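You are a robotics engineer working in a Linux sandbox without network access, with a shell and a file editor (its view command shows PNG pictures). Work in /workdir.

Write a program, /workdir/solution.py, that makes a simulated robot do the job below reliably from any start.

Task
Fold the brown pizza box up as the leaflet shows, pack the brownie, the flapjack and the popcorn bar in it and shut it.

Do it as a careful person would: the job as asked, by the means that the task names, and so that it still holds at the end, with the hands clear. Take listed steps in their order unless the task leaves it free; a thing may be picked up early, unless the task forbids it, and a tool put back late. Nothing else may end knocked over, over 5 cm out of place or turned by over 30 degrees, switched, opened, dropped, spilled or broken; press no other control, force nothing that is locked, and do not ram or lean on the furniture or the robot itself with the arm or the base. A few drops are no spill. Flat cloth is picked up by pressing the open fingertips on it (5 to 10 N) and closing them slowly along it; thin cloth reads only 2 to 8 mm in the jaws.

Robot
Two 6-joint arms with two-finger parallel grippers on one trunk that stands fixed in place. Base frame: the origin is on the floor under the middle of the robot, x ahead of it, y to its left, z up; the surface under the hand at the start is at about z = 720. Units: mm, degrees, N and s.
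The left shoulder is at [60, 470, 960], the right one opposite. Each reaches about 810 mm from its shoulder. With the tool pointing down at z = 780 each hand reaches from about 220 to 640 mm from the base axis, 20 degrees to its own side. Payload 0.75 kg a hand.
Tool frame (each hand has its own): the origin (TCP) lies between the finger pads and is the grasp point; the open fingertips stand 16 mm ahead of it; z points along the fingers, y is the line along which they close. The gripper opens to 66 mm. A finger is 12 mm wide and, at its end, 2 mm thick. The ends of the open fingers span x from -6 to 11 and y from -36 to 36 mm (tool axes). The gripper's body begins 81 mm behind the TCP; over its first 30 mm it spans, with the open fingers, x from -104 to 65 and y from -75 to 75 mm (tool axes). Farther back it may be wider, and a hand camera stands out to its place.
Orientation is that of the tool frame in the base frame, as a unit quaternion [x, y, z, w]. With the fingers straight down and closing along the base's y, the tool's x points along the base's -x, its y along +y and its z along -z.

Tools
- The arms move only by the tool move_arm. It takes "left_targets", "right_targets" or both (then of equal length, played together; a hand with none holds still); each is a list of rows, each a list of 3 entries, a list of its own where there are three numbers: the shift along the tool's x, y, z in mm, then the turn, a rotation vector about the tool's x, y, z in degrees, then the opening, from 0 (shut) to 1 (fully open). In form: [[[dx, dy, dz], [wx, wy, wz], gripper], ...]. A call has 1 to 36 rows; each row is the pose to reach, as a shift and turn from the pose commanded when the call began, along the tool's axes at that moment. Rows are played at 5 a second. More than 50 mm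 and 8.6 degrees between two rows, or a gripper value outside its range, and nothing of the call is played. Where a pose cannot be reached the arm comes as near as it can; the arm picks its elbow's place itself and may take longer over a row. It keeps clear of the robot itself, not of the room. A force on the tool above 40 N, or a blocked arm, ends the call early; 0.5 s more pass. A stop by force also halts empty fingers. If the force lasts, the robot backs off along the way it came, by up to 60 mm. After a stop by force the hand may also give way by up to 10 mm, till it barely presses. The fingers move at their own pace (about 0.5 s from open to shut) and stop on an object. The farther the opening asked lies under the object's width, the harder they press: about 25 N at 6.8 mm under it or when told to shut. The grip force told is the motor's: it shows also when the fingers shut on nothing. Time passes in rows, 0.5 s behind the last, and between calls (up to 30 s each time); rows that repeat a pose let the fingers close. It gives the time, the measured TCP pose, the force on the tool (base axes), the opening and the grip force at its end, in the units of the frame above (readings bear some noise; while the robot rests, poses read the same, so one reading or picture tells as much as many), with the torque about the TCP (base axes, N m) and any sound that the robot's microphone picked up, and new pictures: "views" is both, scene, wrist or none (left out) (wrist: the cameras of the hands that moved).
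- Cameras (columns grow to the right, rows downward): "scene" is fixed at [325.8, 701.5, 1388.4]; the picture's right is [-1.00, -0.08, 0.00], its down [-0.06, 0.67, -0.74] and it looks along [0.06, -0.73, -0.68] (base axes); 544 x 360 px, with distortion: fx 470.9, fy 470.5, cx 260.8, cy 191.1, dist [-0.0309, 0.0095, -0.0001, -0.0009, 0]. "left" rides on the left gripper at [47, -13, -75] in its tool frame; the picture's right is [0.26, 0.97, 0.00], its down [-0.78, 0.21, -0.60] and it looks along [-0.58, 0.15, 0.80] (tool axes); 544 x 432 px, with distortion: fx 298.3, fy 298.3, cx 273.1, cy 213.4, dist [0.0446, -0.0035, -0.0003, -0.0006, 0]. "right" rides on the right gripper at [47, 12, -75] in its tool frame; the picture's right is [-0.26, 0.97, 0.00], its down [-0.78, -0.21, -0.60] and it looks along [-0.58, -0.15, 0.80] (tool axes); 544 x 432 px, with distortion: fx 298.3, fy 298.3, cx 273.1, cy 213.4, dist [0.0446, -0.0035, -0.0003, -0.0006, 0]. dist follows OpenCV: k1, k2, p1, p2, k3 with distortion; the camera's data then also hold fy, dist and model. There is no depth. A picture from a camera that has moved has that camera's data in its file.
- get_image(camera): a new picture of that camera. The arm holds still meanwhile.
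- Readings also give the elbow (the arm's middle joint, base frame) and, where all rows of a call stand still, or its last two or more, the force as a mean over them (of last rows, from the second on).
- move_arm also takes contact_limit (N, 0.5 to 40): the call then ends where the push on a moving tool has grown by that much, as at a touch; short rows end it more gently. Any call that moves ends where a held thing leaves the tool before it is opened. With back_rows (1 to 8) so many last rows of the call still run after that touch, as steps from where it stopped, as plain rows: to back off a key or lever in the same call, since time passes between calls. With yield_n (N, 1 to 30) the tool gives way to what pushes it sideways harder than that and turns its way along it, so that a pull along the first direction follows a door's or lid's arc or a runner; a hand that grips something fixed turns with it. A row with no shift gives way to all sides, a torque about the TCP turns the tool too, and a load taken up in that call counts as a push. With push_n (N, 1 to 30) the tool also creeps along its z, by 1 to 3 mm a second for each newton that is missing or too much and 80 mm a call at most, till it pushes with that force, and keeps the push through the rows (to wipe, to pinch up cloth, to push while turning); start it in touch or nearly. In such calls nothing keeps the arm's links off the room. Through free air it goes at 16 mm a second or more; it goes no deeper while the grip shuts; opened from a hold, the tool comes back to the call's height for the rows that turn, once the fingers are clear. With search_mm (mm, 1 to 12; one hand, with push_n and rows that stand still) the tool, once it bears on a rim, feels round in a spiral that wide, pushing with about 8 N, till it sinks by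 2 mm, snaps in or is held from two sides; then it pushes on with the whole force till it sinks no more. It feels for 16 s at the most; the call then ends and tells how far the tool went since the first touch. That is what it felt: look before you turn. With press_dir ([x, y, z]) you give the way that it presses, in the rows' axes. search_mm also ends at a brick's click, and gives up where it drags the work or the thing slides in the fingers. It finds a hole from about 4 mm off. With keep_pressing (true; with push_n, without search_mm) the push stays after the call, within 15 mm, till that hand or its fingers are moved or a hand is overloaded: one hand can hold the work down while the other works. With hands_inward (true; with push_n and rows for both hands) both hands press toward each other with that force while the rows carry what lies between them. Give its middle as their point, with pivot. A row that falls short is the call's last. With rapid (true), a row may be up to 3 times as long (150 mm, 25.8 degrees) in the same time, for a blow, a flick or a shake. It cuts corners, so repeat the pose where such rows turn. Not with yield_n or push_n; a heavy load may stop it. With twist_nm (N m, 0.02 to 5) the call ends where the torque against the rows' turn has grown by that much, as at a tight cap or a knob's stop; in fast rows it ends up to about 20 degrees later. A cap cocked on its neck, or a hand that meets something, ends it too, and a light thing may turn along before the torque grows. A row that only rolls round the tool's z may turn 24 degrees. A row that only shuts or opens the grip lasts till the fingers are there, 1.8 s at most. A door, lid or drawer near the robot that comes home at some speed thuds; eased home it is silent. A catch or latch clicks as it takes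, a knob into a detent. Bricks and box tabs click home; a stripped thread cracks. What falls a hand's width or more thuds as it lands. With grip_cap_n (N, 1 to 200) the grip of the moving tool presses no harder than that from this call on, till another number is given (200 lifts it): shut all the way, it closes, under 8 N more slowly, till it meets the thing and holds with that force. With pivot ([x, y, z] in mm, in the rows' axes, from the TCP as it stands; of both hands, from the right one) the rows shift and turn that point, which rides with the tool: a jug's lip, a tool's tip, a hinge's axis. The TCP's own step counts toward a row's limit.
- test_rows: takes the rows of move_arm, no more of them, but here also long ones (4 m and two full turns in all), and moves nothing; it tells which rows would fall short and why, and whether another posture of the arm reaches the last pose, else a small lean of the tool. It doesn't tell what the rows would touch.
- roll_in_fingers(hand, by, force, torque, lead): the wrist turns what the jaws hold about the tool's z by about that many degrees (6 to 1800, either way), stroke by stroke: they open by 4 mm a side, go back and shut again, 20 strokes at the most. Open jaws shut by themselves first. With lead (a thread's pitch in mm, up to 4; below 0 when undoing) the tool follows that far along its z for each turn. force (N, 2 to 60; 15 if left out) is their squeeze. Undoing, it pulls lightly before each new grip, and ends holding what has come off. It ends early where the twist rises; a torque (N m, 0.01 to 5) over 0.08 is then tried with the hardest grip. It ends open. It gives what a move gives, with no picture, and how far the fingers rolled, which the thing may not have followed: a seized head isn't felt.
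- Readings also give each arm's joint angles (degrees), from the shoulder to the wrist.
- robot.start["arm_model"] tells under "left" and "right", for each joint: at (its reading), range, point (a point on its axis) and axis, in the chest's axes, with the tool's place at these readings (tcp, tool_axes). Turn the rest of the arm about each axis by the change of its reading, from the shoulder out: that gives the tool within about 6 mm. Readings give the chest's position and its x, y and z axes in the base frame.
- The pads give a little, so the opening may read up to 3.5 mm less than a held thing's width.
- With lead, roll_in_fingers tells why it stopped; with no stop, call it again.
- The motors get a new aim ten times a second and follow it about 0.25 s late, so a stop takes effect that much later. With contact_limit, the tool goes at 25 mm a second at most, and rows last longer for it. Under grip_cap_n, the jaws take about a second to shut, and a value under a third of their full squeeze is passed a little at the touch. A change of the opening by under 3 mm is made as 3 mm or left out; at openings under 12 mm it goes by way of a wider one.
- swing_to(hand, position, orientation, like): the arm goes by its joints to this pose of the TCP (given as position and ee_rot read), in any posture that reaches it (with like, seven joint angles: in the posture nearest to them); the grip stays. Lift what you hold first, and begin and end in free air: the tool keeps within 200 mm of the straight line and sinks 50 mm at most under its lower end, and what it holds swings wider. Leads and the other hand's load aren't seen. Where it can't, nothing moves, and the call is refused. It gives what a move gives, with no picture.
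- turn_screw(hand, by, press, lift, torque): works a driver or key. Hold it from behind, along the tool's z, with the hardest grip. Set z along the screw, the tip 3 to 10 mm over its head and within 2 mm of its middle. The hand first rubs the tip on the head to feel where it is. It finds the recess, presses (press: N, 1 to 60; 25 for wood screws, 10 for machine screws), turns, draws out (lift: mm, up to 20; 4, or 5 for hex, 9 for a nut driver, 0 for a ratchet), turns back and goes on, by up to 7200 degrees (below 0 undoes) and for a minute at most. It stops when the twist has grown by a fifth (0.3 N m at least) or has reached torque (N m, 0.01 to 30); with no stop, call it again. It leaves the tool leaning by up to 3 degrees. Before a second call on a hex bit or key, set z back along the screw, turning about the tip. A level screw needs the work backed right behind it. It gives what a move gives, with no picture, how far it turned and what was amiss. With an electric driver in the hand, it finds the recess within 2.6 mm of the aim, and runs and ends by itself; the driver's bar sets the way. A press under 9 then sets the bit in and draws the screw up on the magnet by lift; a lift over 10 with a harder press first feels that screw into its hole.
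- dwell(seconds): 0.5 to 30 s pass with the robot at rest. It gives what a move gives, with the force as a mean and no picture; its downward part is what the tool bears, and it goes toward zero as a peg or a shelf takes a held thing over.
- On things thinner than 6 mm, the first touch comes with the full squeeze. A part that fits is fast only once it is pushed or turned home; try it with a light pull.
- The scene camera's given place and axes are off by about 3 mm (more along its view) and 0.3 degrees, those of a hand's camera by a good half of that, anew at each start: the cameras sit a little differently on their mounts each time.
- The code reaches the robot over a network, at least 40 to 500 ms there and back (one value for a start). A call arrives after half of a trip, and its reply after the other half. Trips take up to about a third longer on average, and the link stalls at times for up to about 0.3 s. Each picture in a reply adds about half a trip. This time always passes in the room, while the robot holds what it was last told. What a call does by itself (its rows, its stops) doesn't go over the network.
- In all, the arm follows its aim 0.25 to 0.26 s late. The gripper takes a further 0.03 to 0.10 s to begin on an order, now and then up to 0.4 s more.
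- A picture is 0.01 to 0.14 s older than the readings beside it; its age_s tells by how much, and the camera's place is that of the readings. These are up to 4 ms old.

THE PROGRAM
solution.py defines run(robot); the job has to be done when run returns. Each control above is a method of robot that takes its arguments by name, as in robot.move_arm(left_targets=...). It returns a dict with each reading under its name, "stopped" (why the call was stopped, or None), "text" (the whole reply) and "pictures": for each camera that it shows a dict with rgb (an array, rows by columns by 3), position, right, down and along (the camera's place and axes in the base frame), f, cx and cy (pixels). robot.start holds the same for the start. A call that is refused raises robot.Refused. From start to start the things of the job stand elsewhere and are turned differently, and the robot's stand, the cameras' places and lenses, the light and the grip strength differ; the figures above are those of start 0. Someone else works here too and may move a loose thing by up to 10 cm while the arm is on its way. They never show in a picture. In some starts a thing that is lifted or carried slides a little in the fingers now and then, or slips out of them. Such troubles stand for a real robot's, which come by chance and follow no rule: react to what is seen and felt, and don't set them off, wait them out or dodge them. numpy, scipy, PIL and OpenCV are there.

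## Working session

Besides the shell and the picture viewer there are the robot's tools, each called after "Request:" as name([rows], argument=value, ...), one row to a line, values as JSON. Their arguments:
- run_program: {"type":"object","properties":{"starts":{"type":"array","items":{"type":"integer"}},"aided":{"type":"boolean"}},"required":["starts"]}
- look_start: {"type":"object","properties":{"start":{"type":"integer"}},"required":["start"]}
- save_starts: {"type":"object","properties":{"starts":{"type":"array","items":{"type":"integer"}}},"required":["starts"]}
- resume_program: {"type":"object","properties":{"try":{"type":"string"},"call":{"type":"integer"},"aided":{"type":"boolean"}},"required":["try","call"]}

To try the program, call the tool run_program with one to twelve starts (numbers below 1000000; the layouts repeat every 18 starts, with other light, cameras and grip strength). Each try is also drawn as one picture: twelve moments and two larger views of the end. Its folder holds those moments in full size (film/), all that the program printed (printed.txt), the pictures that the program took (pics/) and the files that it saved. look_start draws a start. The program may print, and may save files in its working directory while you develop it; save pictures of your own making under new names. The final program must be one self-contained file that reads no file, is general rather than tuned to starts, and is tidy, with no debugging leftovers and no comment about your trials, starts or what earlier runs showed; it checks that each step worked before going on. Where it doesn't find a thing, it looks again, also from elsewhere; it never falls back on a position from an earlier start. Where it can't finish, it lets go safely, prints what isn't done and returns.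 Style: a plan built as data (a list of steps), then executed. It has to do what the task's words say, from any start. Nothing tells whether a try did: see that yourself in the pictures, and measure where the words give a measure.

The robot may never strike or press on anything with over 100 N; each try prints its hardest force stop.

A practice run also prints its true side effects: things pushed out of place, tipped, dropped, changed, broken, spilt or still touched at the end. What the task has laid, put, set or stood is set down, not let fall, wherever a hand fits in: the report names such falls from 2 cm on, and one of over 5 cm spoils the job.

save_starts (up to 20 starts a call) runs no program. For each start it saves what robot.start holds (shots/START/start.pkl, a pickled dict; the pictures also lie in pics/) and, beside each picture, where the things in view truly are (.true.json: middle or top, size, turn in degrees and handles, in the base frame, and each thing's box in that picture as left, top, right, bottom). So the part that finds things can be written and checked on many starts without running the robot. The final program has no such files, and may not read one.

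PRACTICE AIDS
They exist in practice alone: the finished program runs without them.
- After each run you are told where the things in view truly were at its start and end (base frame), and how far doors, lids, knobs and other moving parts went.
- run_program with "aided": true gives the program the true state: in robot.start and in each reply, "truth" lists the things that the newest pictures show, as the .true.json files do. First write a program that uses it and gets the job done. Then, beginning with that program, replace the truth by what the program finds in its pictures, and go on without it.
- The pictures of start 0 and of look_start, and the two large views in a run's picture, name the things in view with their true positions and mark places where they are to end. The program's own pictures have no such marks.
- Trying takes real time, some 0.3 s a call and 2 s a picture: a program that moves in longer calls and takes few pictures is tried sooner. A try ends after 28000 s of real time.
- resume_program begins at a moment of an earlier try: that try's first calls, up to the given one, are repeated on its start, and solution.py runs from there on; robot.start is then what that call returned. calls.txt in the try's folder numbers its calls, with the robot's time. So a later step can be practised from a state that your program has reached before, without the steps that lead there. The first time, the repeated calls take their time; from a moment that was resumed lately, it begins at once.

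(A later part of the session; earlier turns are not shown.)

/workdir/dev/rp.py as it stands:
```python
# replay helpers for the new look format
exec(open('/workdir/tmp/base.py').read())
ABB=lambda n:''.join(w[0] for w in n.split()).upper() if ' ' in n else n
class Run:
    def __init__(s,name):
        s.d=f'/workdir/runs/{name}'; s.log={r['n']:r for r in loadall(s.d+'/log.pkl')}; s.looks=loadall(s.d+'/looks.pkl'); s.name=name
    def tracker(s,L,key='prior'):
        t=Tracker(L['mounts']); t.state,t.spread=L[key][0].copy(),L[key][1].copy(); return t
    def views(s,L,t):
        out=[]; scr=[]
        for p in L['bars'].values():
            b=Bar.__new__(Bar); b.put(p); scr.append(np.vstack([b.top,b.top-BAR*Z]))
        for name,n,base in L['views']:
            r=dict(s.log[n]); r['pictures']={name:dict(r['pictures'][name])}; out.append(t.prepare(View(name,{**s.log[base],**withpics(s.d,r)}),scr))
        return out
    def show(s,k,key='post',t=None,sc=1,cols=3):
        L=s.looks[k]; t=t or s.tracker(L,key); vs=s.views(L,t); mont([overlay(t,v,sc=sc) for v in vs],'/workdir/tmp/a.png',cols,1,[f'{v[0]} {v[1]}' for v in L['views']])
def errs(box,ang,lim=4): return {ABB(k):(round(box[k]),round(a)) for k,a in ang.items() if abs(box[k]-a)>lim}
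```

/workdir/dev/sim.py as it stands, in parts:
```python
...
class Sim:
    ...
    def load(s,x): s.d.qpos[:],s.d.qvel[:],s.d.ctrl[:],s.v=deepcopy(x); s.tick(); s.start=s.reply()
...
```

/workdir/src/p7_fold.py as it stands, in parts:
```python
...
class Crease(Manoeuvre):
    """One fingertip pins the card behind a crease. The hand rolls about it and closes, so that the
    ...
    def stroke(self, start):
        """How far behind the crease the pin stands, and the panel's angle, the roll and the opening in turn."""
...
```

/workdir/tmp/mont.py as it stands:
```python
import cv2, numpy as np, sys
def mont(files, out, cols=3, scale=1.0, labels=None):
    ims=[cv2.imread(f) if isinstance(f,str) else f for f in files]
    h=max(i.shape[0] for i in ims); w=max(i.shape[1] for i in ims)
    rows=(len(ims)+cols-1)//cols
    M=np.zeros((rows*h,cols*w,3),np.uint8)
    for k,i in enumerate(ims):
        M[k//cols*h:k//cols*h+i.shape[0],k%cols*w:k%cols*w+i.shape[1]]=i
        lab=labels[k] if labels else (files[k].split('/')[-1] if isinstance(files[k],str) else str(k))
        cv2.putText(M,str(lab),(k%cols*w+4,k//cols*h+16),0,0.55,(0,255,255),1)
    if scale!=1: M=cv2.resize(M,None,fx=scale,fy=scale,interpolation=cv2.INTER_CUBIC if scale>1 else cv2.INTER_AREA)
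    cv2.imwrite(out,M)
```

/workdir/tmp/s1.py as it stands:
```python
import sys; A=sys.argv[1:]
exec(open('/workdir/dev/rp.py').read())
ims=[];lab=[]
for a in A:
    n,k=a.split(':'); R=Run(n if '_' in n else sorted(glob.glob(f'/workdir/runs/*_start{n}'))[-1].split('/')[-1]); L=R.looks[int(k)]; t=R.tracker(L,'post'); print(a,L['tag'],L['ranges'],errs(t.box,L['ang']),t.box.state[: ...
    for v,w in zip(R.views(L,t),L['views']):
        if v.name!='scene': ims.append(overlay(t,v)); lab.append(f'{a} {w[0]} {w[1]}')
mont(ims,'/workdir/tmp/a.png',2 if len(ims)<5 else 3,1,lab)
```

```bash
cd /workdir && python3 - <<'E'
exec(open('/workdir/tmp/base.py').read())
for r in pickle.load(open('/workdir/tmp/cr027.pkl','rb')):
    if r['run'][9:] in('6','2') and r['name'] in('far wing','flap') and r['a0']<45:
        b,st=Crease([r['name']],0).stroke(r['e0'])
        print(r['run'][9:],r['n'],ABB(r['name']) if 0 else r['name'][:5],f"{r['a0']:.0f}/{r['e0']:.0f}>{r['a1']:.0f} beh{b:.0f} end{np.round(st[-1])}",*[f"|xi{d['xi']:.0f} zi{d['zi']:.1f} zo{d['zo']:.0f} g{d['g']:.0f}/{d['gf']:.0f} F{d['Fz']:.0f},{d['Fo']:.0f} T{d['T']:.1f}" for d in r['D'][1:]],f"m{r['moved']:.0f}")
E
python3 tmp/s1.py 15:40 2:44
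```

```text
2 218 far w 0/0>1 beh22 end[58. 35. 53.] |xi-23 zi2.4 zo1 g60/8 F11,11 T0.4 |xi-13 zi3.6 zo6 g4/0 F13,-1 T0.0 m15
2 237 far w 1/6>20 beh22 end[61. 33. 52.] |xi-23 zi2.4 zo1 g59/6 F11,8 T0.1 |xi-23 zi3.3 zo31 g52/9 F32,-6 T1.0 m-2
2 248 far w 20/21>32 beh24 end[120.  37.  21.] |xi-19 zi2.4 zo3 g54/7 F11,8 T0.4 |xi-18 zi3.9 zo26 g37/10 F29,11 T0.4 m-21
2 259 far w 32/24>64 beh24 end[120.  37.  22.] |xi-18 zi2.3 zo2 g53/6 F8,10 T0.3 |xi-20 zi3.3 zo12 g14/0 F29,2 T0.4 m1
2 384 flap 1/0>14 beh21 end[58. 35. 53.] |xi-21 zi2.1 zo1 g58/6 F12,7 T0.5 |xi-28 zi3.9 zo23 g34/0 F4,5 T0.1 m-10
2 395 flap 14/23>19 beh24 end[120.  37.  22.] |xi-19 zi2.0 zo1 g58/7 F18,6 T0.6 |xi-31 zi3.7 zo26 g37/10 F23,11 T0.4 m-37
2 406 flap 19/18>20 beh23 end[120.  37.  21.] |xi-20 zi2.1 zo2 g58/8 F19,7 T0.5 |xi-30 zi3.4 zo13 g16/0 F10,8 T0.0 m-26
2 424 flap 20/19>29 beh23 end[120.  37.  21.] |xi-15 zi2.2 zo1 g54/7 F15,4 T0.4 |xi-25 zi3.9 zo25 g35/10 F22,10 T0.3 m-30
2 435 flap 29/23>66 beh24 end[120.  37.  22.] |xi-17 zi2.1 zo1 g55/7 F20,5 T0.5 |xi-24 zi3.2 zo13 g16/0 F14,9 T0.2 m-4
6 239 far w 0/0>11 beh22 end[58. 35. 53.] |xi-26 zi2.2 zo1 g59/12 F14,13 T0.6 |xi-22 zi3.8 zo10 g11/0 F9,-0 T-0.1 m14
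6 258 far w 11/13>13 beh22 end[73. 35. 48.] |xi-20 zi2.1 zo1 g58/8 F9,11 T0.5 |xi-26 zi3.0 zo27 g44/0 F25,1 T0.5 m-3
6 269 far w 13/14>13 beh22 end[79. 35. 45.] |xi-19 zi2.0 zo1 g56/7 F10,10 T0.5 |xi-25 zi3.0 zo23 g37/0 F25,2 T0.4 m-1
6 280 far w 13/13>13 beh22 end[73. 35. 48.] |xi-21 zi2.2 zo1 g58/6 F9,10 T0.5 |xi-24 zi3.0 zo27 g45/0 F23,3 T0.4 m-3
6 291 far w 13/14>13 beh22 end[79. 35. 45.] |xi-20 zi2.4 zo2 g58/9 F8,10 T0.4 |xi-24 zi3.1 zo24 g38/0 F23,3 T0.3 m-5
6 302 far w 13/15>26 beh22 end[80. 35. 45.] |xi-20 zi2.0 zo2 g55/7 F8,9 T0.4 |xi-23 zi3.4 zo26 g42/9 F20,11 T0.2 m-12
6 313 far w 26/23>32 beh24 end[120.  37.  22.] |xi-22 zi2.1 zo2 g56/6 F7,9 T0.3 |xi-26 zi2.9 zo25 g38/9 F32,11 T0.2 m-26
6 324 far w 32/29>61 beh26 end[120.  37.  23.] |xi-24 zi2.2 zo1 g56/4 F7,10 T0.3 |xi-28 zi2.7 zo13 g19/0 F31,6 T0.4 m-4
6 384 flap 0/0>24 beh21 end[58. 35. 53.] |xi-21 zi1.8 zo1 g62/6 F21,10 T0.7 |xi-29 zi3.2 zo33 g54/7 F21,10 T0.2 m-5
6 395 flap 24/29>67 beh26 end[120.  37.  23.] |xi-24 zi1.8 zo1 g59/12 F21,6 T0.5 |xi-38 zi3.3 zo16 g22/0 F18,6 T0.2 m-3
15:40 s7 {'far wing': (np.float64(-1.984146059009111), np.float64(61.43157894736842))} {'front': (85, 89), 'FFE': (85, 90), 'top': (91, 84), 'inner': (87, 95), 'FW': (19, 5), 'NFE': (98, 90)} [346.86 -41.09 193.63] [343. -40. 193.]
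2:44 s7 {'far wing': (np.float64(9.06029063192641), np.float64(83.6))} {'NFE': (85, 90), 'inner': (86, 95), 'FW': (24, 32)} [341.15 -38.67 174.02] [339. -39. 174.]
```

View /workdir/tmp/a.png

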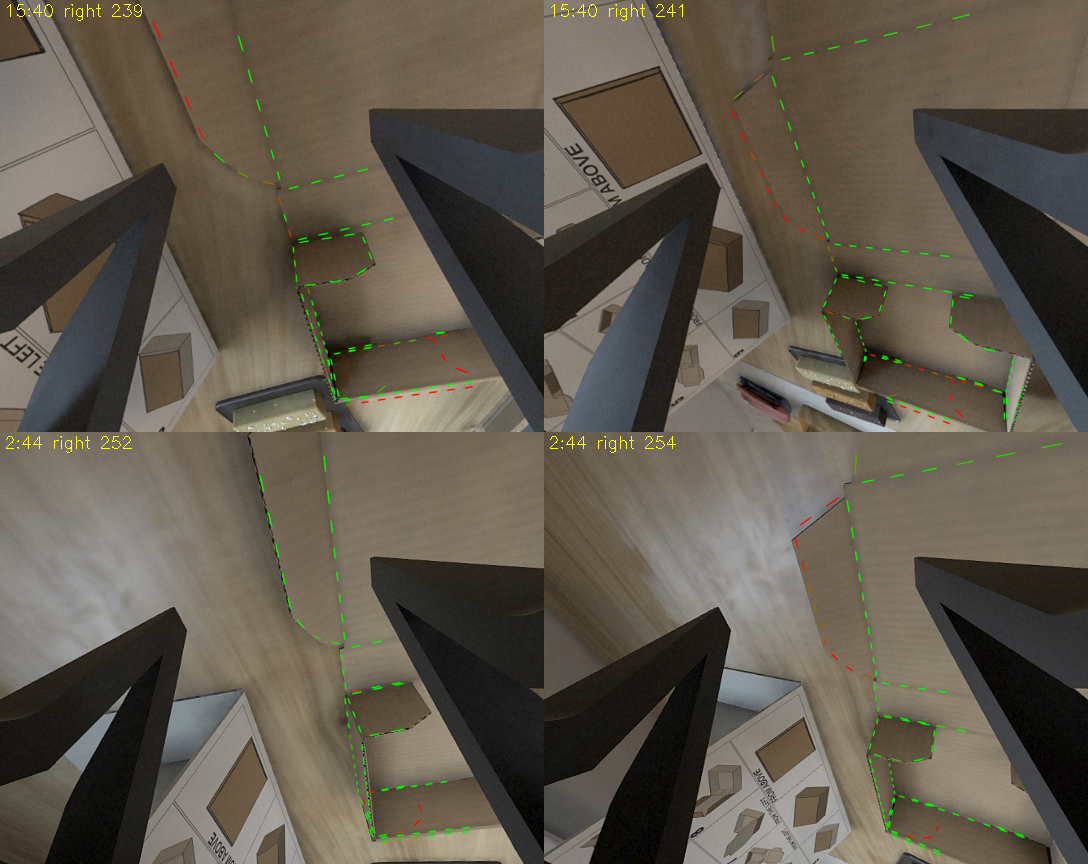

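```bash
cd /workdir; ls; wc -l src/*.py; cat src/p7_fold.py
```

```text
MUJOCO_LOG.TXT
dev
pics
runs
shots
solution.py
src
start0
tmp
   122 src/p1_kin.py
   139 src/p2_box.py
   168 src/p3_view.py
   308 src/p4_track.py
   106 src/p4b_things.py
   162 src/p5_rig.py
   122 src/p6_plan.py
   648 src/p7_fold.py
   289 src/p9_job.py
  2064 total
# -------------------------------------------------------------- manoeuvres

def rest_angle(bent):
    """The angle that a crease springs back to."""
    return max(0.6 * (bent - 14), 0)


Way = namedtuple("Way", "number ease hand how hold")
OWN_SIDE = {"left": -90, "right": 90}


def between(keys, step):
    """Rows of angles that lead from key to key, by at most this step."""
    keys = np.array(keys, float)
    return np.vstack([keys[0]] + [np.linspace(a, b, int(np.ceil(abs(b - a).max() / step)) + 1)[1:]
                                  for a, b in zip(keys, keys[1:])])


def slide(box, stops):
    """The box on its way from place (x, y, yaw) to place."""
    return [Box(np.r_[stage / (1, 1, 6), box.state[3:]])
            for stage in between(np.array([box.state[:3], *stops]) * (1, 1, 6), 22)]


def letting_go(hand, pose):
    loose = pose.but(push=(0, 0, 0))
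    up = raised(hand, loose.but(opening=30), 105)
    return [loose, loose.but(2 * Z), loose.but(2 * Z, opening=30), up, up.but(opening=FULL_OPEN)]


def other_hand(hand):
    return HANDS[hand == "left"]


class Manoeuvre:
    """A piece of work for one hand, which can be done in several ways.

    choices() lists the ways, best first; poses() gives the poses of one of them, beginning with the
    one from which the hand looks. All but the first `away` of them go with the box.
    """
    tries, away, failed, wants_room, least_ease = 9, 0, (), True, 0.5

    def holder(self, hand):
        """How this other hand holds the box meanwhile, if it has to."""
        return None

    def ranges(self, box):
        """The angles between which the hinges that it moves may end."""
        return {}

    def aim(self, job, hands):
        job.look(hands, {}, slid=3)

    def recover(self, job):
        job.let_go()
        job.look(CAMERAS, self.ranges(job.box))


class Pin(Manoeuvre):
    """Shut fingers pin the bottom to the table."""

    def __init__(self, hand, places):
        self.hand, self.places = hand, places

    def choices(self, box):
        away, card = OWN_SIDE[self.hand], box_points(box)
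        for place, lean, off, closing in product(self.places, (20, 34), (0, 35, -35), (90, -90, 0, 180)):
            how = vec(*place, CARD), hand_rot(away + off + closing, lean, away + off)
            if clearance(self.hand, Pose.at(box, *how, 0), card[card[:, 2] > TABLE_Z + 15]) > 2:
                yield self.hand, how

    def poses(self, box, place, rot):
        down = Pose.at(box, place, rot, 0)
        return [down.but(92 * Z, opening=FULL_OPEN), down.but(17 * Z), down, down.but(push=-18 * Z)]

    def perform(self, job, hand, how):
        _, above, *down = self.poses(job.box, *how)
        job.rig.move({hand: [above]}, pace=15, free=True)
        job.rig.move({hand: down}, pace=6)
        job.release = {hand: [down[0], raised(hand, down[0], 105).but(opening=FULL_OPEN)]}


class Clamp(Manoeuvre):
    """The fingers take a standing side by its rim, and lean it out so that its ears clear the floor."""
    LEANING = 81.0

    def __init__(self, hands, sides):
        self.hands, self.sides = hands, sides

    def choices(self, box):
        for lean, v, hand, side, closing in product((15, 30, 42), (50, 15), self.hands, self.sides, (0, 180)):
            yield hand, (side, v * sin(OWN_SIDE[hand]), hand_rot(closing, lean, OWN_SIDE[hand]))

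    def grip(self, box, side, v, rot):
        sign = np.sign(PANELS[INDEX[side]].corners[0, 0])
        return Pose.at(box, box.on_panel(side, sign * (SIDE_U + 35), v), turn(Y, sign * (86 - box[side])) @ rot, 0)

    def poses(self, box, side, *how):
        grip, leaning, upright = (self.grip(box.folded({side: angle}), side, *how)
                                  for angle in (box[side], min(box[side], self.LEANING), 93))
        return [grip.but(65 * Z, opening=FULL_OPEN), grip.but(opening=36), grip, grip.but(push=-10 * Z),
                leaning.but(push=-10 * Z), Pose(upright.pos, grip.rot, 0, -10 * Z)]

    def perform(self, job, hand, how):
        _, around, *way, upright = self.poses(job.box, *how)
        job.rig.move({hand: [around]}, pace=15, free=True)
        job.rig.move({hand: way}, pace=12)
        job.release = {hand: [upright] * 2 + letting_go(hand, upright)}


class Carry(Clamp):
    """Slides the box over the table by a standing side."""
    wants_room = False

    def __init__(self, sides, stops):
        super().__init__(HANDS[::-1], sides)
        self.stops = stops

    def poses(self, box, *how):
        return super().poses(box, *how)[:3] + [self.grip(stage, *how).but(Z) for stage in slide(box, self.stops)]

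    def perform(self, job, hand, how):
        _, around, *way = self.poses(job.box, *how)
        job.rig.move({hand: [around]}, pace=15, free=True)
        job.rig.move({hand: way}, pace=12, carrying=True)
        job.rig.tracker.expect(slide(job.box, self.stops)[-1], [0])
        job.finish(hand, letting_go(hand, way[-1]), {})


class Look(Manoeuvre):
    """Aims a hand's camera at a point, with the fingertips at a given height above it."""

    def __init__(self, hand, target, height, rots):
        self.hand, self.target, self.height, self.rots = hand, target, height, rots

    @staticmethod
    def along(hand, target, height, toward):
        """The look about along this bearing."""
        home = bearing(SHOULDER[hand] - target)
        return Look(hand, target, height, [hand_rot(toward + off + 90, lean, home)
                                           for lean, off in product((0, 20, 35), (0, 30, -30, 60, -60, 100, -100))])

    def choices(self, box):
        return ((self.hand, (rot,)) for rot in self.rots)

    def poses(self, box, rot):
        sight = rot @ (-0.5, 0, 1)
        return [Pose(self.target + sight * self.height / sight[2] - rot @ TIP, rot, FULL_OPEN)]


class Drag(Manoeuvre):
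    """Both open fingertips press on the bottom and slide the box over the table."""
    wants_room, PRESS = False, 13.0

    def __init__(self, stops):
        self.stops = stops

    def choices(self, box):
        for lean, hand, v, off, closing in product((0, 22), HANDS[::-1], (0, 40, -40), (0, 35, -35), (90, -90)):
            yield hand, (v, hand_rot(OWN_SIDE[hand] + off + closing, lean, OWN_SIDE[hand] + off))

    def poses(self, box, v, rot):
        return ([Pose.at(box, vec(0, v, 90), rot, FULL_OPEN)]
                + [Pose.at(stage, vec(0, v, CARD), rot, FULL_OPEN) for stage in slide(box, self.stops)])

    def perform(self, job, hand, how):
        _, *way = self.poses(job.box, *how)
        job.rig.move({hand: [way[0].but(12 * Z)]}, pace=15, free=True)
        job.rig.move({hand: [way[0], way[0].but(push=-self.PRESS * Z)]}, pace=6, hold=1)
        job.rig.move({hand: [b.but(push=self.PRESS * (0.4 * unit(b.pos - a.pos) - Z)) for a, b in zip(way, way[1:])]},
                     pace=10)
        job.rig.tracker.expect(slide(job.box, self.stops)[-1], [0])
        job.finish(hand, [way[-1].but(push=-self.PRESS * Z), way[-1], raised(hand, way[-1], 150)], {})


class Crease(Manoeuvre):
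    """One fingertip pins the card behind a crease. The hand rolls about it and closes, so that the
    other finger takes the panel's edge up and over. Each stroke leaves the panel standing higher."""
    tries, TILT, ROLL, PRESS, FLAT = 22, 2.5, 35.0, 20.0, 8.0

    def __init__(self, hinges, wanted):
        self.hinges, self.wanted = hinges, wanted
        first, last = (PANELS[INDEX[hinges[k]]] for k in (0, -1))
        self.out = -first.outward[-1]
        reach = (last.corners - first.corners[0]) @ self.out
        self.width = reach.max()
        self.middle = last.corners[reach > self.width - 1].mean(0) - self.width * self.out + CARD / 2 * Z

    def angle(self, box):
        return sum(box[name] for name in self.hinges)

    def done(self, job):
        return self.angle(job.box) + job.box["front"] * ("top" in self.hinges) >= self.wanted

    def ranges(self, box):
        start = self.angle(box)
        most = max(start, rest_angle(self.stroke(start)[1][-1][0])) + (35 if start < self.FLAT else 20)
        return {self.hinges[0]: (box[self.hinges[0]] - np.clip(start, 2, 12), most)}

    def stroke(self, start):
        """How far behind the crease the pin stands, and the panel's angle, the roll and the opening in turn."""
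        flat, start = start < self.FLAT, start if start > 4 else 0
        behind = FULL_OPEN - (4.5 if self.width > 45 else 6) - self.width * (cos(start) + 0.03 * sin(start))
        behind, roll, stages = min(behind, self.width + 10), -self.TILT, []
        end = 120 if start < 52 else 172 if start < 80 else 179
        for angle in start + np.r_[0, 0.9, 1.8, 3, 4.8, 7, 10, np.linspace(13, end - start, int(end - start) // 6)]:
            along, outward = vec(cos(angle), sin(angle)), vec(sin(angle), -cos(angle))
            edge = vec(behind, -CARD / 2) + CARD / 2 * outward + self.width * along
            if not stages:
                depth = edge @ (-sin(roll), cos(roll)) if start < 45 else 14
            if not stages or angle < 84 + max(roll for _, roll, _ in stages):
                if stages and angle - roll > 55 and depth > 10:
                    depth -= 0.55 * (angle - stages[-1][0])
                roll = np.clip(bearing(edge) - np.degrees(np.arcsin(depth / np.linalg.norm(edge))), roll, self.ROLL)
                opening, depth = edge @ (cos(roll), sin(roll)), edge @ (-sin(roll), cos(roll))
                stages.append((angle, roll, opening - 0.1 * depth))
                if roll >= self.ROLL - 3 * flat and angle - roll < 47:
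                    break
            else:
                tip = edge - depth * along
                stages.append((angle, bearing(tip), np.linalg.norm(tip)))
        return behind, stages

    def choices(self, box):
        for along, hand, flip in product((0, 20, -20, 40, -40), HANDS[::-1], (1, -1)):
            if len(self.hinges) == 1 or abs(along) <= 20:
                yield hand, (along, flip)

    def pose(self, box, how, behind, roll, opening):
        along, flip = how
        sideways = np.cross(Z, self.out)
        rot = turn(sideways, -roll) @ np.column_stack([flip * sideways, flip * self.out, -Z])
        pin = self.middle + along * sideways - behind * self.out
        return Pose.at(box, pin + opening / 2 * flip * rot[:, 1], rot, opening)

    def poses(self, box, *how):
        behind, stages = self.stroke(self.angle(box))
        down = self.pose(box, how, behind, -self.TILT, FULL_OPEN)
        return ([down.but(Z * (35 + self.width * sin(min(self.angle(box), 90)))), down]
                + [self.pose(box, how, behind, roll, opening) for _, roll, opening in stages[6:]])

    def perform(self, job, hand, how):
        box, rig, start = job.box, job.rig, self.angle(job.box)
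        behind, stages = self.stroke(start)
        down, out = self.poses(box, *how)[1], box.axes @ self.out
        toward = unit((SHOULDER[hand] - down.pos)[:2]) @ out[:2]
        wedging, slack = max(toward, 0) / self.ROLL, max(-toward, 0) * (start < 45)

        def pressed(angle, roll, opening, squeeze):
            """An arm presses harder of itself while it stretches, and less while it draws in."""
            inward = np.interp(angle, (25, 60, 140, 170), (0, 4, 5, 0)) if start >= self.FLAT else 6 - 2 * slack
            return self.pose(box, how, behind, roll, opening).but(
                0, max(opening - squeeze, 0), (11 * wedging * roll - 10 * slack - self.PRESS) * Z - inward * out)

        rig.move({hand: [down.but(12 * Z)]}, pace=15, free=True)
        rig.move({hand: [down, down.but(push=-self.PRESS * Z)]}, pace=6, hold=1)
        squeeze = FULL_OPEN if start < self.FLAT else 12 if start < 45 else 4
        closing = [down.but(0, max(stages[0][2] - squeeze, 0), -(self.PRESS + 3 * slack) * Z)] * 2
        if start < 45:
            rig.move({hand: closing + [pressed(*stage, squeeze) for stage in stages[:4]]}, grip_cap_n=6)
        if self.FLAT <= start < 45:
            squeeze = np.clip(stages[3][2] - rig.measured(hand).opening + 3, 1, 9)
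        rig.move({hand: [pressed(*stage, squeeze) for stage in stages[3 * (start < 45):]]},
                 pace=6, hold=20 * (start > 75 or len(self.hinges) > 1), grip_cap_n=8.5 if start < self.FLAT else 12)
        width = rig.measured(hand).opening
        behind -= (stages[-1][2] - width) / 2
        back = [(roll, opening + 4) for angle, roll, opening in stages[::-2] if angle > 121] or [(stages[-1][1], width)]
        back = [self.pose(box, how, behind, *stage).but(push=8 * (wedging * stage[0] - 1) * Z)
                for stage in between(back + [(back[-1][0] - 5, FULL_OPEN)], 9)]
        rig.arms[hand].pose.opening = back[0].opening = width + 4
        aslant = Look(hand, box.to_base(self.middle - 15 * self.out), 110,
                      [self.pose(box, how, 0, roll, 0).rot for roll in (24, 30, 16, -16)])
        job.finish(hand, back + [back[-1].but(45 * Z, push=(0, 0, 0)), down.but(100 * Z)], self.ranges(box), aslant)
        self.wanted -= start > max(self.wanted - 8, 70)


class Sweep(Manoeuvre):
    """A finger takes a panel round its crease, well past the angle that it is to keep."""

    def __init__(self, name, wanted, bend):
        self.name, self.wanted, self.bend = name, wanted, bend
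        self.side, self.signs = PANELS[INDEX[name]].parent, np.sign(PANELS[INDEX[name]].corners[0, :2])

    def done(self, job):
        return job.box[self.name] >= self.wanted

    def ranges(self, box):
        return {self.name: (max(box[self.name] - 25, -2), 110)}

    def perform(self, job, hand, how):
        start = job.box[self.name]
        above, *way = self.poses(job.box, *how)
        job.rig.move({hand: [above.but(opening=way[0].opening)] * 2 + way[:1]}, pace=15, free=True)
        self.overbend(job.rig, hand, way, start)
        back = [pose.but(push=(0, 0, 0)) for pose in way[:-9:-1]]
        up = raised(hand, back[-1], 90)
        job.finish(hand, back + [up, raised(hand, up.but(opening=FULL_OPEN), 130)], self.ranges(job.box))
        self.wanted -= start > self.wanted - 8


class Side(Sweep):
    """The outer finger of the open hand lifts a side by its raised edge and pulls it over."""

    def holder(self, hand):
        return Pin(hand, [(-u * self.signs[0], v * sin(OWN_SIDE[hand])) for u, v in ((20, 25), (40, 45), (20, 65))])

    def choices(self, box):
        for tilt, hand, lean, v, closing in product((10, 0), HANDS[::-1], (10, 25), (25, 50, 0), (180, 0)):
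            rot = turn(Y, tilt * self.signs[0]) @ hand_rot(closing, lean, OWN_SIDE[hand])
            yield hand, (v * sin(OWN_SIDE[hand]), rot)

    def poses(self, box, v, rot):
        out, start, poses = self.signs[0] * X, box[self.name], []
< truncated lines 335-371 >
...         inward = face - rim
            tip = rim + 22 * rot[:, 2]
            tip -= inward * (max((section @ inward).max(), 4) + (tip - rim) @ inward + CARD / 2)
            poses.append(Pose.at(box, tip, rot, 0, inward * 1.5 * bool(poses)))
        return [poses[0].but(60 * Z, opening=FULL_OPEN)] + poses

    def overbend(self, rig, hand, way, start):
        rig.move({hand: way}, pace=8, hold=25 if start > 65 else 5)


class Lock(Manoeuvre):
    """One finger lifts the front and pushes the inner wall over and down, the other backs the front
    wall. They then take the double wall low down and close with a lift, so that the tabs pass over
    the floor and drop into their slots."""
    latched, HINGES = False, ("front", "top", "inner")
    ARC = [(10, 32, 12), (45, 68, 14), (62, 70, 12), (76, 70, 12), (83, 84, 12), (87, 96, 22), (89, 96, 48)]
    TUCK = [(89, 96, 58, -7), (90, 80, 84, -2), (90, 68, 104, 3), (90, 68, 112, 5), (90, 90, 90, -7)]

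    def holder(self, hand):
        return Pin(hand, [(u, 45) for u in (0, 35, -35)])

    def done(self, job):
        return self.latched or (self.tries < 7 and sum(job.box[name] for name in self.HINGES) > 263)

    def ranges(self, box):
        return {name: (89, 90) if self.latched else (0, 98) for name in self.HINGES}

    def choices(self, box):
        for first_lean, pitch, u, flip in product((26, 10), (0, 12, -12), (0, 20, -20), (90, -90)):
            yield "left", (u, hand_rot(flip, pitch), first_lean)

    def pose(self, box, u, rot, angles, depth, lean):
        """The inner finger lies this deep on the inner wall, the outer one near the front wall."""
        stage, slope = box.folded(dict(zip(self.HINGES, angles))), sum(angles)
        face = max(slope, 80)
        tip = stage.on_panel("inner", u, INNER_EDGE, -CARD / 2) - depth * vec(0, -cos(face), sin(face))
        across, inward = vec(0, cos(lean), sin(lean)), vec(0, sin(angles[0]), cos(angles[0]))
        backing = (tip - stage.on_panel("front", u, -WALL_V, -CARD / 2)) @ inward / (across @ inward)
        opening = min(backing + np.interp(angles[0], (50, 70), (20, 2)), np.interp(slope, (80, 135), (0, 60)))
        push = np.interp(slope, (50, 150, 210, 250), (3, 3, 5, 0)) * vec(0, sin(np.clip(slope, 80, 150)), cos(slope))
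        return Pose.at(box, tip - (opening / 2 + 2 * (slope < 140)) * across, turn(X, lean) @ rot, opening, push)

    def poses(self, box, u, rot, first_lean):
        start = [box[name] for name in self.HINGES]
        depth = np.clip(box.on_panel("inner", u, INNER_EDGE)[2] - 4, 4, 16)
        poses = [self.pose(box, u, rot, angles, depth,
                           np.interp(angles.sum(), (80, 140, 175, 235), (first_lean, 42, 36, 0)))
                 for angles in between(np.maximum([start, *self.ARC], start), 7)]
        poses += [self.pose(box, u, rot, angles, 6, lean) for *angles, lean in self.TUCK]
        before = poses[0].but(-12 * box.axes[:, 1], push=(0, 0, 0))
        return [before.but(60 * Z, opening=FULL_OPEN), before] + poses

    def perform(self, job, hand, how):
        rig = job.rig
        above, before, *way = self.poses(job.box, *how)
        low, *tuck, seat = way[-len(self.TUCK):]
        rig.move({hand: [above.but(opening=before.opening)] * 3 + [before]}, pace=15, free=True, grip_cap_n=200)
        clicks, arc = rig.clicks, way[:-len(self.TUCK)]
        for part in (arc[:-8], arc[-8:-6], arc[-6:-4], arc[-4:]):
            rig.move({hand: part}, pace=6)
            if rig.measured(hand).pos[2] > rig.arms[hand].pose.pos[2] + 13:
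                break
        else:
            self.tuck(rig, hand, low, tuck)
            self.seat(rig, hand, tuck[-1], seat, job.box.axes[:, 1])
        self.latched, last = rig.clicks > clicks, rig.arms[hand].pose
        last = last.but(opening=max(last.opening, 22), push=(0, 0, 0))
        if self.latched:
            ridge = Pose.at(job.box, vec(how[0], 5.5 - WALL_V, WALL + CARD), how[1], 0)
            rig.move({hand: [last] * 2 + [ridge.but(16 * Z, 22)] + [ridge.but(16 * Z)] * 2}, pace=14)
            rig.move({hand: [ridge, ridge.but(push=-25 * Z)]}, pace=6, hold=4)
            last = ridge
        job.finish(hand, [last] * 2 + [raised(hand, last, 110), raised(hand, last.but(opening=FULL_OPEN), 140)],
                   self.ranges(job.box))

    @staticmethod
    def tuck(rig, hand, low, way):
        for _ in range(4):
            rig.move({hand: [low.but(push=-5 * Z)]}, pace=5, hold=2)
            lack = np.clip((rig.measured(hand).pos - low.pos)[2], -3, 9)
            rig.move({hand: [low.but(push=-(5 + lack) * Z)]}, hold=10)
            rig.move({hand: [pose.but(opening=max(pose.opening - 12, 0)) for pose in way]}, pace=2, hold=2)
            if rig.measured(hand).opening < 13:
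                break

    @staticmethod
    def seat(rig, hand, tight, seated, backward):
        """Shut on the double wall, the hand rolls so that the inner finger works the tabs down till they click."""
        clicks = rig.clicks
        for push in (14, 24, 24, 28, 14, 28, 28, 28):
            rig.move({hand: [tight.but(0, 0, -4 * backward)] * 3 + [seated.but(0, 0, -4 * backward - push * Z)]},
                     pace=2, hold=push // 3)
            if rig.clicks > clicks:
                break
            rig.move({hand: [seated.but(opening=0), seated.but(opening=14), tight.but(-Z, 14)]}, pace=6)


class Prise(Manoeuvre):
    """The fingers take a standing wing lightly and bend the lid up, so that a finger can get under it."""
    ARC = [(7, 5), (14, 10), (24, 10), (34, 10), (44, 10)]

    def holder(self, hand):
        return Pin(hand, [(u, v) for v, u in product((-20, -35), (0, 35, -35))])

    def done(self, job):
        return job.box.on_panel("lid", 0, FLAP_V)[2] >= 24

    def ranges(self, box):
        return {"back": (0, 34), "lid": (-2, 25)}

    def choices(self, box):
        for pitch, tilt, wing, flip in product((0, -12), (4, 14, -6), ("near wing", "far wing"), (0, 180)):
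            yield "right", (wing, pitch, tilt, flip)

    def poses(self, box, wing, pitch, tilt, flip):
        sign = np.sign(PANELS[INDEX[wing]].corners[0, 0])
        way = [Pose.at(box, box.folded({"back": back, "lid": lid, wing: 99}).on_panel(wing, sign * (WING_U + 24), 265),
                       turn(X, pitch + (back + lid) / 2) @ turn(Y, -sign * tilt) @ hand_rot(flip), 0)
               for back, lid in [(box["back"], box["lid"])] * 2 + self.ARC]
        return [way[0].but(65 * Z, opening=FULL_OPEN), way[0].but(opening=30)] + way

    def perform(self, job, hand, how):
        _, around, *way = self.poses(job.box, *how)
        job.rig.move({hand: [around]}, pace=15, free=True)
        job.rig.move({hand: way}, pace=9, hold=15, carrying=True, grip_cap_n=8)
        job.rig.move({hand: way[:-5:-1]}, pace=12)
        loose = way[-4].but(opening=30)
        job.finish(hand, [loose] * 2 + [loose.but(-40 * loose.rot[:, 2]), loose.but(-80 * loose.rot[:, 2], FULL_OPEN)],
                   self.ranges(job.box))


class Lid(Manoeuvre):
    """The outer finger of the open hand takes the lid's far edge along the arc of its two creases."""

    def __init__(self, wanted, arc):
        self.wanted, self.arc = wanted, arc

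    def holder(self, hand):
        return Prise().holder(hand) if self.wanted < 90 else None

    def done(self, job):
        return job.box["back"] + job.box["lid"] >= self.wanted

    def ranges(self, box):
        return {"back": (0, self.arc[-1][0] + 3), "lid": (-2, max(self.arc[-1][1] + 5, 30))}

    def choices(self, box):
        for tilt, pitch, u, flip in product((10, 20), (0, 15), (0, 25), (90, -90)):
            yield "right", (u, turn(X, -tilt) @ hand_rot(flip, pitch))

    def poses(self, box, u, rot):
        start = vec(box["back"], box["lid"])
        depth = min(box.on_panel("lid", u, FLAP_V)[2] - 5, 22)
        finger, poses = FULL_OPEN / 2 * rot[:, 1] * np.sign(rot[1, 1]), []
        for back, lid in between([start, *np.maximum(self.arc, np.minimum(start + 14, (80, 88)))], 4):
            slope = back + lid
            overlap = np.interp(slope, (45, 70), (3, 0))
            edge = box.folded({"back": back, "lid": lid}).on_panel("lid", u, FLAP_V + CARD / 2 - overlap, -CARD / 2)
            tip = edge - depth * turn(X, max(slope, 75))[:, 1]
            push = turn(X, slope) @ (0, -overlap, np.interp(slope, (172, 180), (1, 9)))
            poses.append(Pose.at(box, tip - finger, rot, FULL_OPEN, push))
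        before = poses[0].but(14 * box.axes @ turn(X, max(start.sum() - 90, 0))[:, 1], push=(0, 0, 0))
        return [before.but(55 * Z), before] + poses

    def perform(self, job, hand, how):
        _, before, *way = self.poses(job.box, *how)
        job.rig.move({hand: [before]}, pace=15, free=True)
        job.rig.move({hand: way}, pace=9, hold=5)
        back = [pose.but(push=(0, 0, 0)) for pose in way[:-min(len(way), 13):-2]]
        job.finish(hand, back + [back[-1].but(50 * Z)], self.ranges(job.box),
                   Look.along("left", job.box.to_base((0, -30, 0)), 190, job.box.yaw + 90))


class Pack(Manoeuvre):
    """The left hand takes a bar gently by its long sides and sets it down across the box."""
    away = 2
    GRIP, OPEN, TIP_HEIGHT, LIFT = 4.0, 56.0, 10.0, 68.0
    SLANTS, PITCHES = (0, 10, -10, 16, -16, 21, -21), (0, 15, -15, 25, -25, 36, -36)

    def __init__(self, name, v):
        self.name, self.v, self.bar, self.grasp = name, v, None, None

    def done(self, job):
        """The bar is to lie in its place; the more tries that takes, the farther off it may be."""
        self.bar = job.bars[self.name]
        return bool(np.all(abs(job.box.to_box(self.bar.top)[:, :2] - (0, self.v)) < (76, 40 - self.tries)))

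    def aim(self, job, hands):
        job.find_bar(self.name)

    def choices(self, box):
        for slant, roll, pitch, take, put in product(self.SLANTS, (0, 10, 18), self.PITCHES, (0, 180), (0, 180)):
            if roll == 0 or self.v > 0:
                yield "left", (hand_rot(90, pitch), turn(X, slant) @ turn(Z, take), turn(X, roll) @ turn(Z, put))

    @classmethod
    def taking(cls, bar, rot):
        """The hand above the bar, and with its jaws around it."""
        around = Pose.at(bar, max(cls.TIP_HEIGHT, 4 + cls.OPEN / 2 * abs(rot[2, 1])) * Z, rot, cls.OPEN)
        return [around.but(80 * Z, opening=FULL_OPEN), around]

    def poses(self, box, rot, take, put):
        foot = vec(0, self.v, CARD + BAR[1] / 2 * abs(put[2, 1]))
        down = Pose.at(box, foot + self.TIP_HEIGHT * put[:, 2], put @ rot, 0)
        return [*self.taking(self.bar, take @ rot), down.but(self.LIFT * Z), down]

    def perform(self, job, hand, how):
        rig = job.rig
        _, around, over, _ = self.poses(job.box, *how)
        rig.move({hand: [around.but(25 * Z)]}, pace=15, free=True)
        rig.move({hand: [around]}, pace=8)
        self.grasp = Pose.at(self.bar, self.TIP_HEIGHT * Z, how[1] @ how[0], 0)
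        rig.move({hand: [self.grasp]}, hold=8, grip_cap_n=self.GRIP)
        self.carry(rig, over)
        held = over.pos + block((-75, 75), (-24, 24), (-8, 36)) @ over.rot.T
        if not rig.tracker.locate(rig.views(*HANDS, screens=[held]), {}, 3) and self.tries > 5:
            raise Trouble("the box is no longer where it was")
        self.set_down(rig, self.poses(job.box, *how)[-1])
        job.look([hand, "scene"], {})
        job.find_bar(self.name, sure=0.4)

    def holds(self, rig):
        """Whether the jaws have the bar, which is taken to have come as far as the hand."""
        now = rig.measured("left")
        self.bar.put(vec(*(now.pos + now.rot @ TIP)[:2], bearing(now.rot[:, 0])))
        return 15 < now.opening < self.OPEN - 6

    def carry(self, rig, goal):
        arm = rig.arms["left"]
        up = arm.pose.but(Z * max(goal.pos[2] - arm.pose.pos[2], 0))
        for way in ([arm.pose.but(10 * Z)], [up] + arm.swing(up, goal)):
            rig.move({"left": way}, pace=18, free=len(way) > 1, carrying=True)
            if not self.holds(rig):
                raise Trouble(f"the jaws do not hold the {self.name}")

    def set_down(self, rig, down):
        rig.move({"left": [down.but(20 * Z)]}, pace=12, free=True, carrying=True)
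        rig.move({"left": [down, down.but(push=-1.5 * Z)]}, pace=6)
        self.holds(rig)
        self.grasp, loose = None, down.but(opening=max(rig.measured("left").opening, BAR[1]) + 6)
        out = loose.but(-50 * loose.rot[:, 2])
        rig.move({"left": [loose] * 5 + [out, raised("left", out, 125).but(opening=FULL_OPEN)]}, pace=12, free=True)

    def recover(self, job):
        """A bar that is still in the jaws goes back to where it lay."""
        if self.grasp and self.holds(job.rig):
            with suppress(Trouble):
                self.carry(job.rig, self.grasp.but(self.LIFT * Z))
                self.set_down(job.rig, self.grasp)
        self.grasp = None
        super().recover(job)
        job.find_bar(self.name)


class Nudge(Manoeuvre):
    """Both fingertips push a bar that the hand cannot take sideways, to where it can."""
    tries, away, wants_room, least_ease = 4, 3, False, 0.05

    def __init__(self, name):
        self.name, self.bar, self.shifts = name, None, []

    def ease(self, job, shift):
        bar, obstacles, best = copy(self.bar), job.obstacles(job.box, True), 0
        bar.put(bar.place + shift * bar.axes[:, 1])
        for slant, pitch, closing in product(Pack.SLANTS, Pack.PITCHES, (90, -90)):
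            if best < 1:
                poses = Pack.taking(bar, turn(X, slant) @ hand_rot(closing, pitch))
                best = max(best, job.room.ease(job.rig.arms["left"], poses, *obstacles, least=best))
        return best

    def done(self, job):
        self.bar = job.bars[self.name]
        if self.ease(job, 0) > 0.6:
            return True
        self.shifts = [1.4 * shift for shift in (12, -12, 25, -25, 45, -45, 70, -70) if self.ease(job, shift) > 0.6]
        return False

    def aim(self, job, hands):
        job.find_bar(self.name)

    def choices(self, box):
        return (("left", how) for how in product(self.shifts, (0, 20, 35, 42, 46, 50, 55), (0, 180)))

    def poses(self, box, shift, lean, closing):
        sign = np.sign(shift)
        before, after = (Pose.at(self.bar, vec(0, way - sign * (BAR[1] / 2 + 5 + 0.2 * angle), 16),
                                 hand_rot(closing, angle, sign * 90), FULL_OPEN)
                         for way, angle in ((-3 * sign, lean), (shift, 0.7 * lean)))
        return [before.but(60 * Z), before, after]

    def perform(self, job, hand, how):
        _, before, after = self.poses(job.box, *how)
        job.rig.move({hand: [before]}, pace=12, free=True)
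        job.rig.move({hand: [after, after.toward(before, 0.15)]}, pace=6)
        self.bar.put(self.bar.place + how[0] * self.bar.axes[:, 1])
        job.rig.move({hand: [raised(hand, job.rig.arms[hand].pose, 110)]}, pace=15, free=True)
        job.find_bar(self.name)
```

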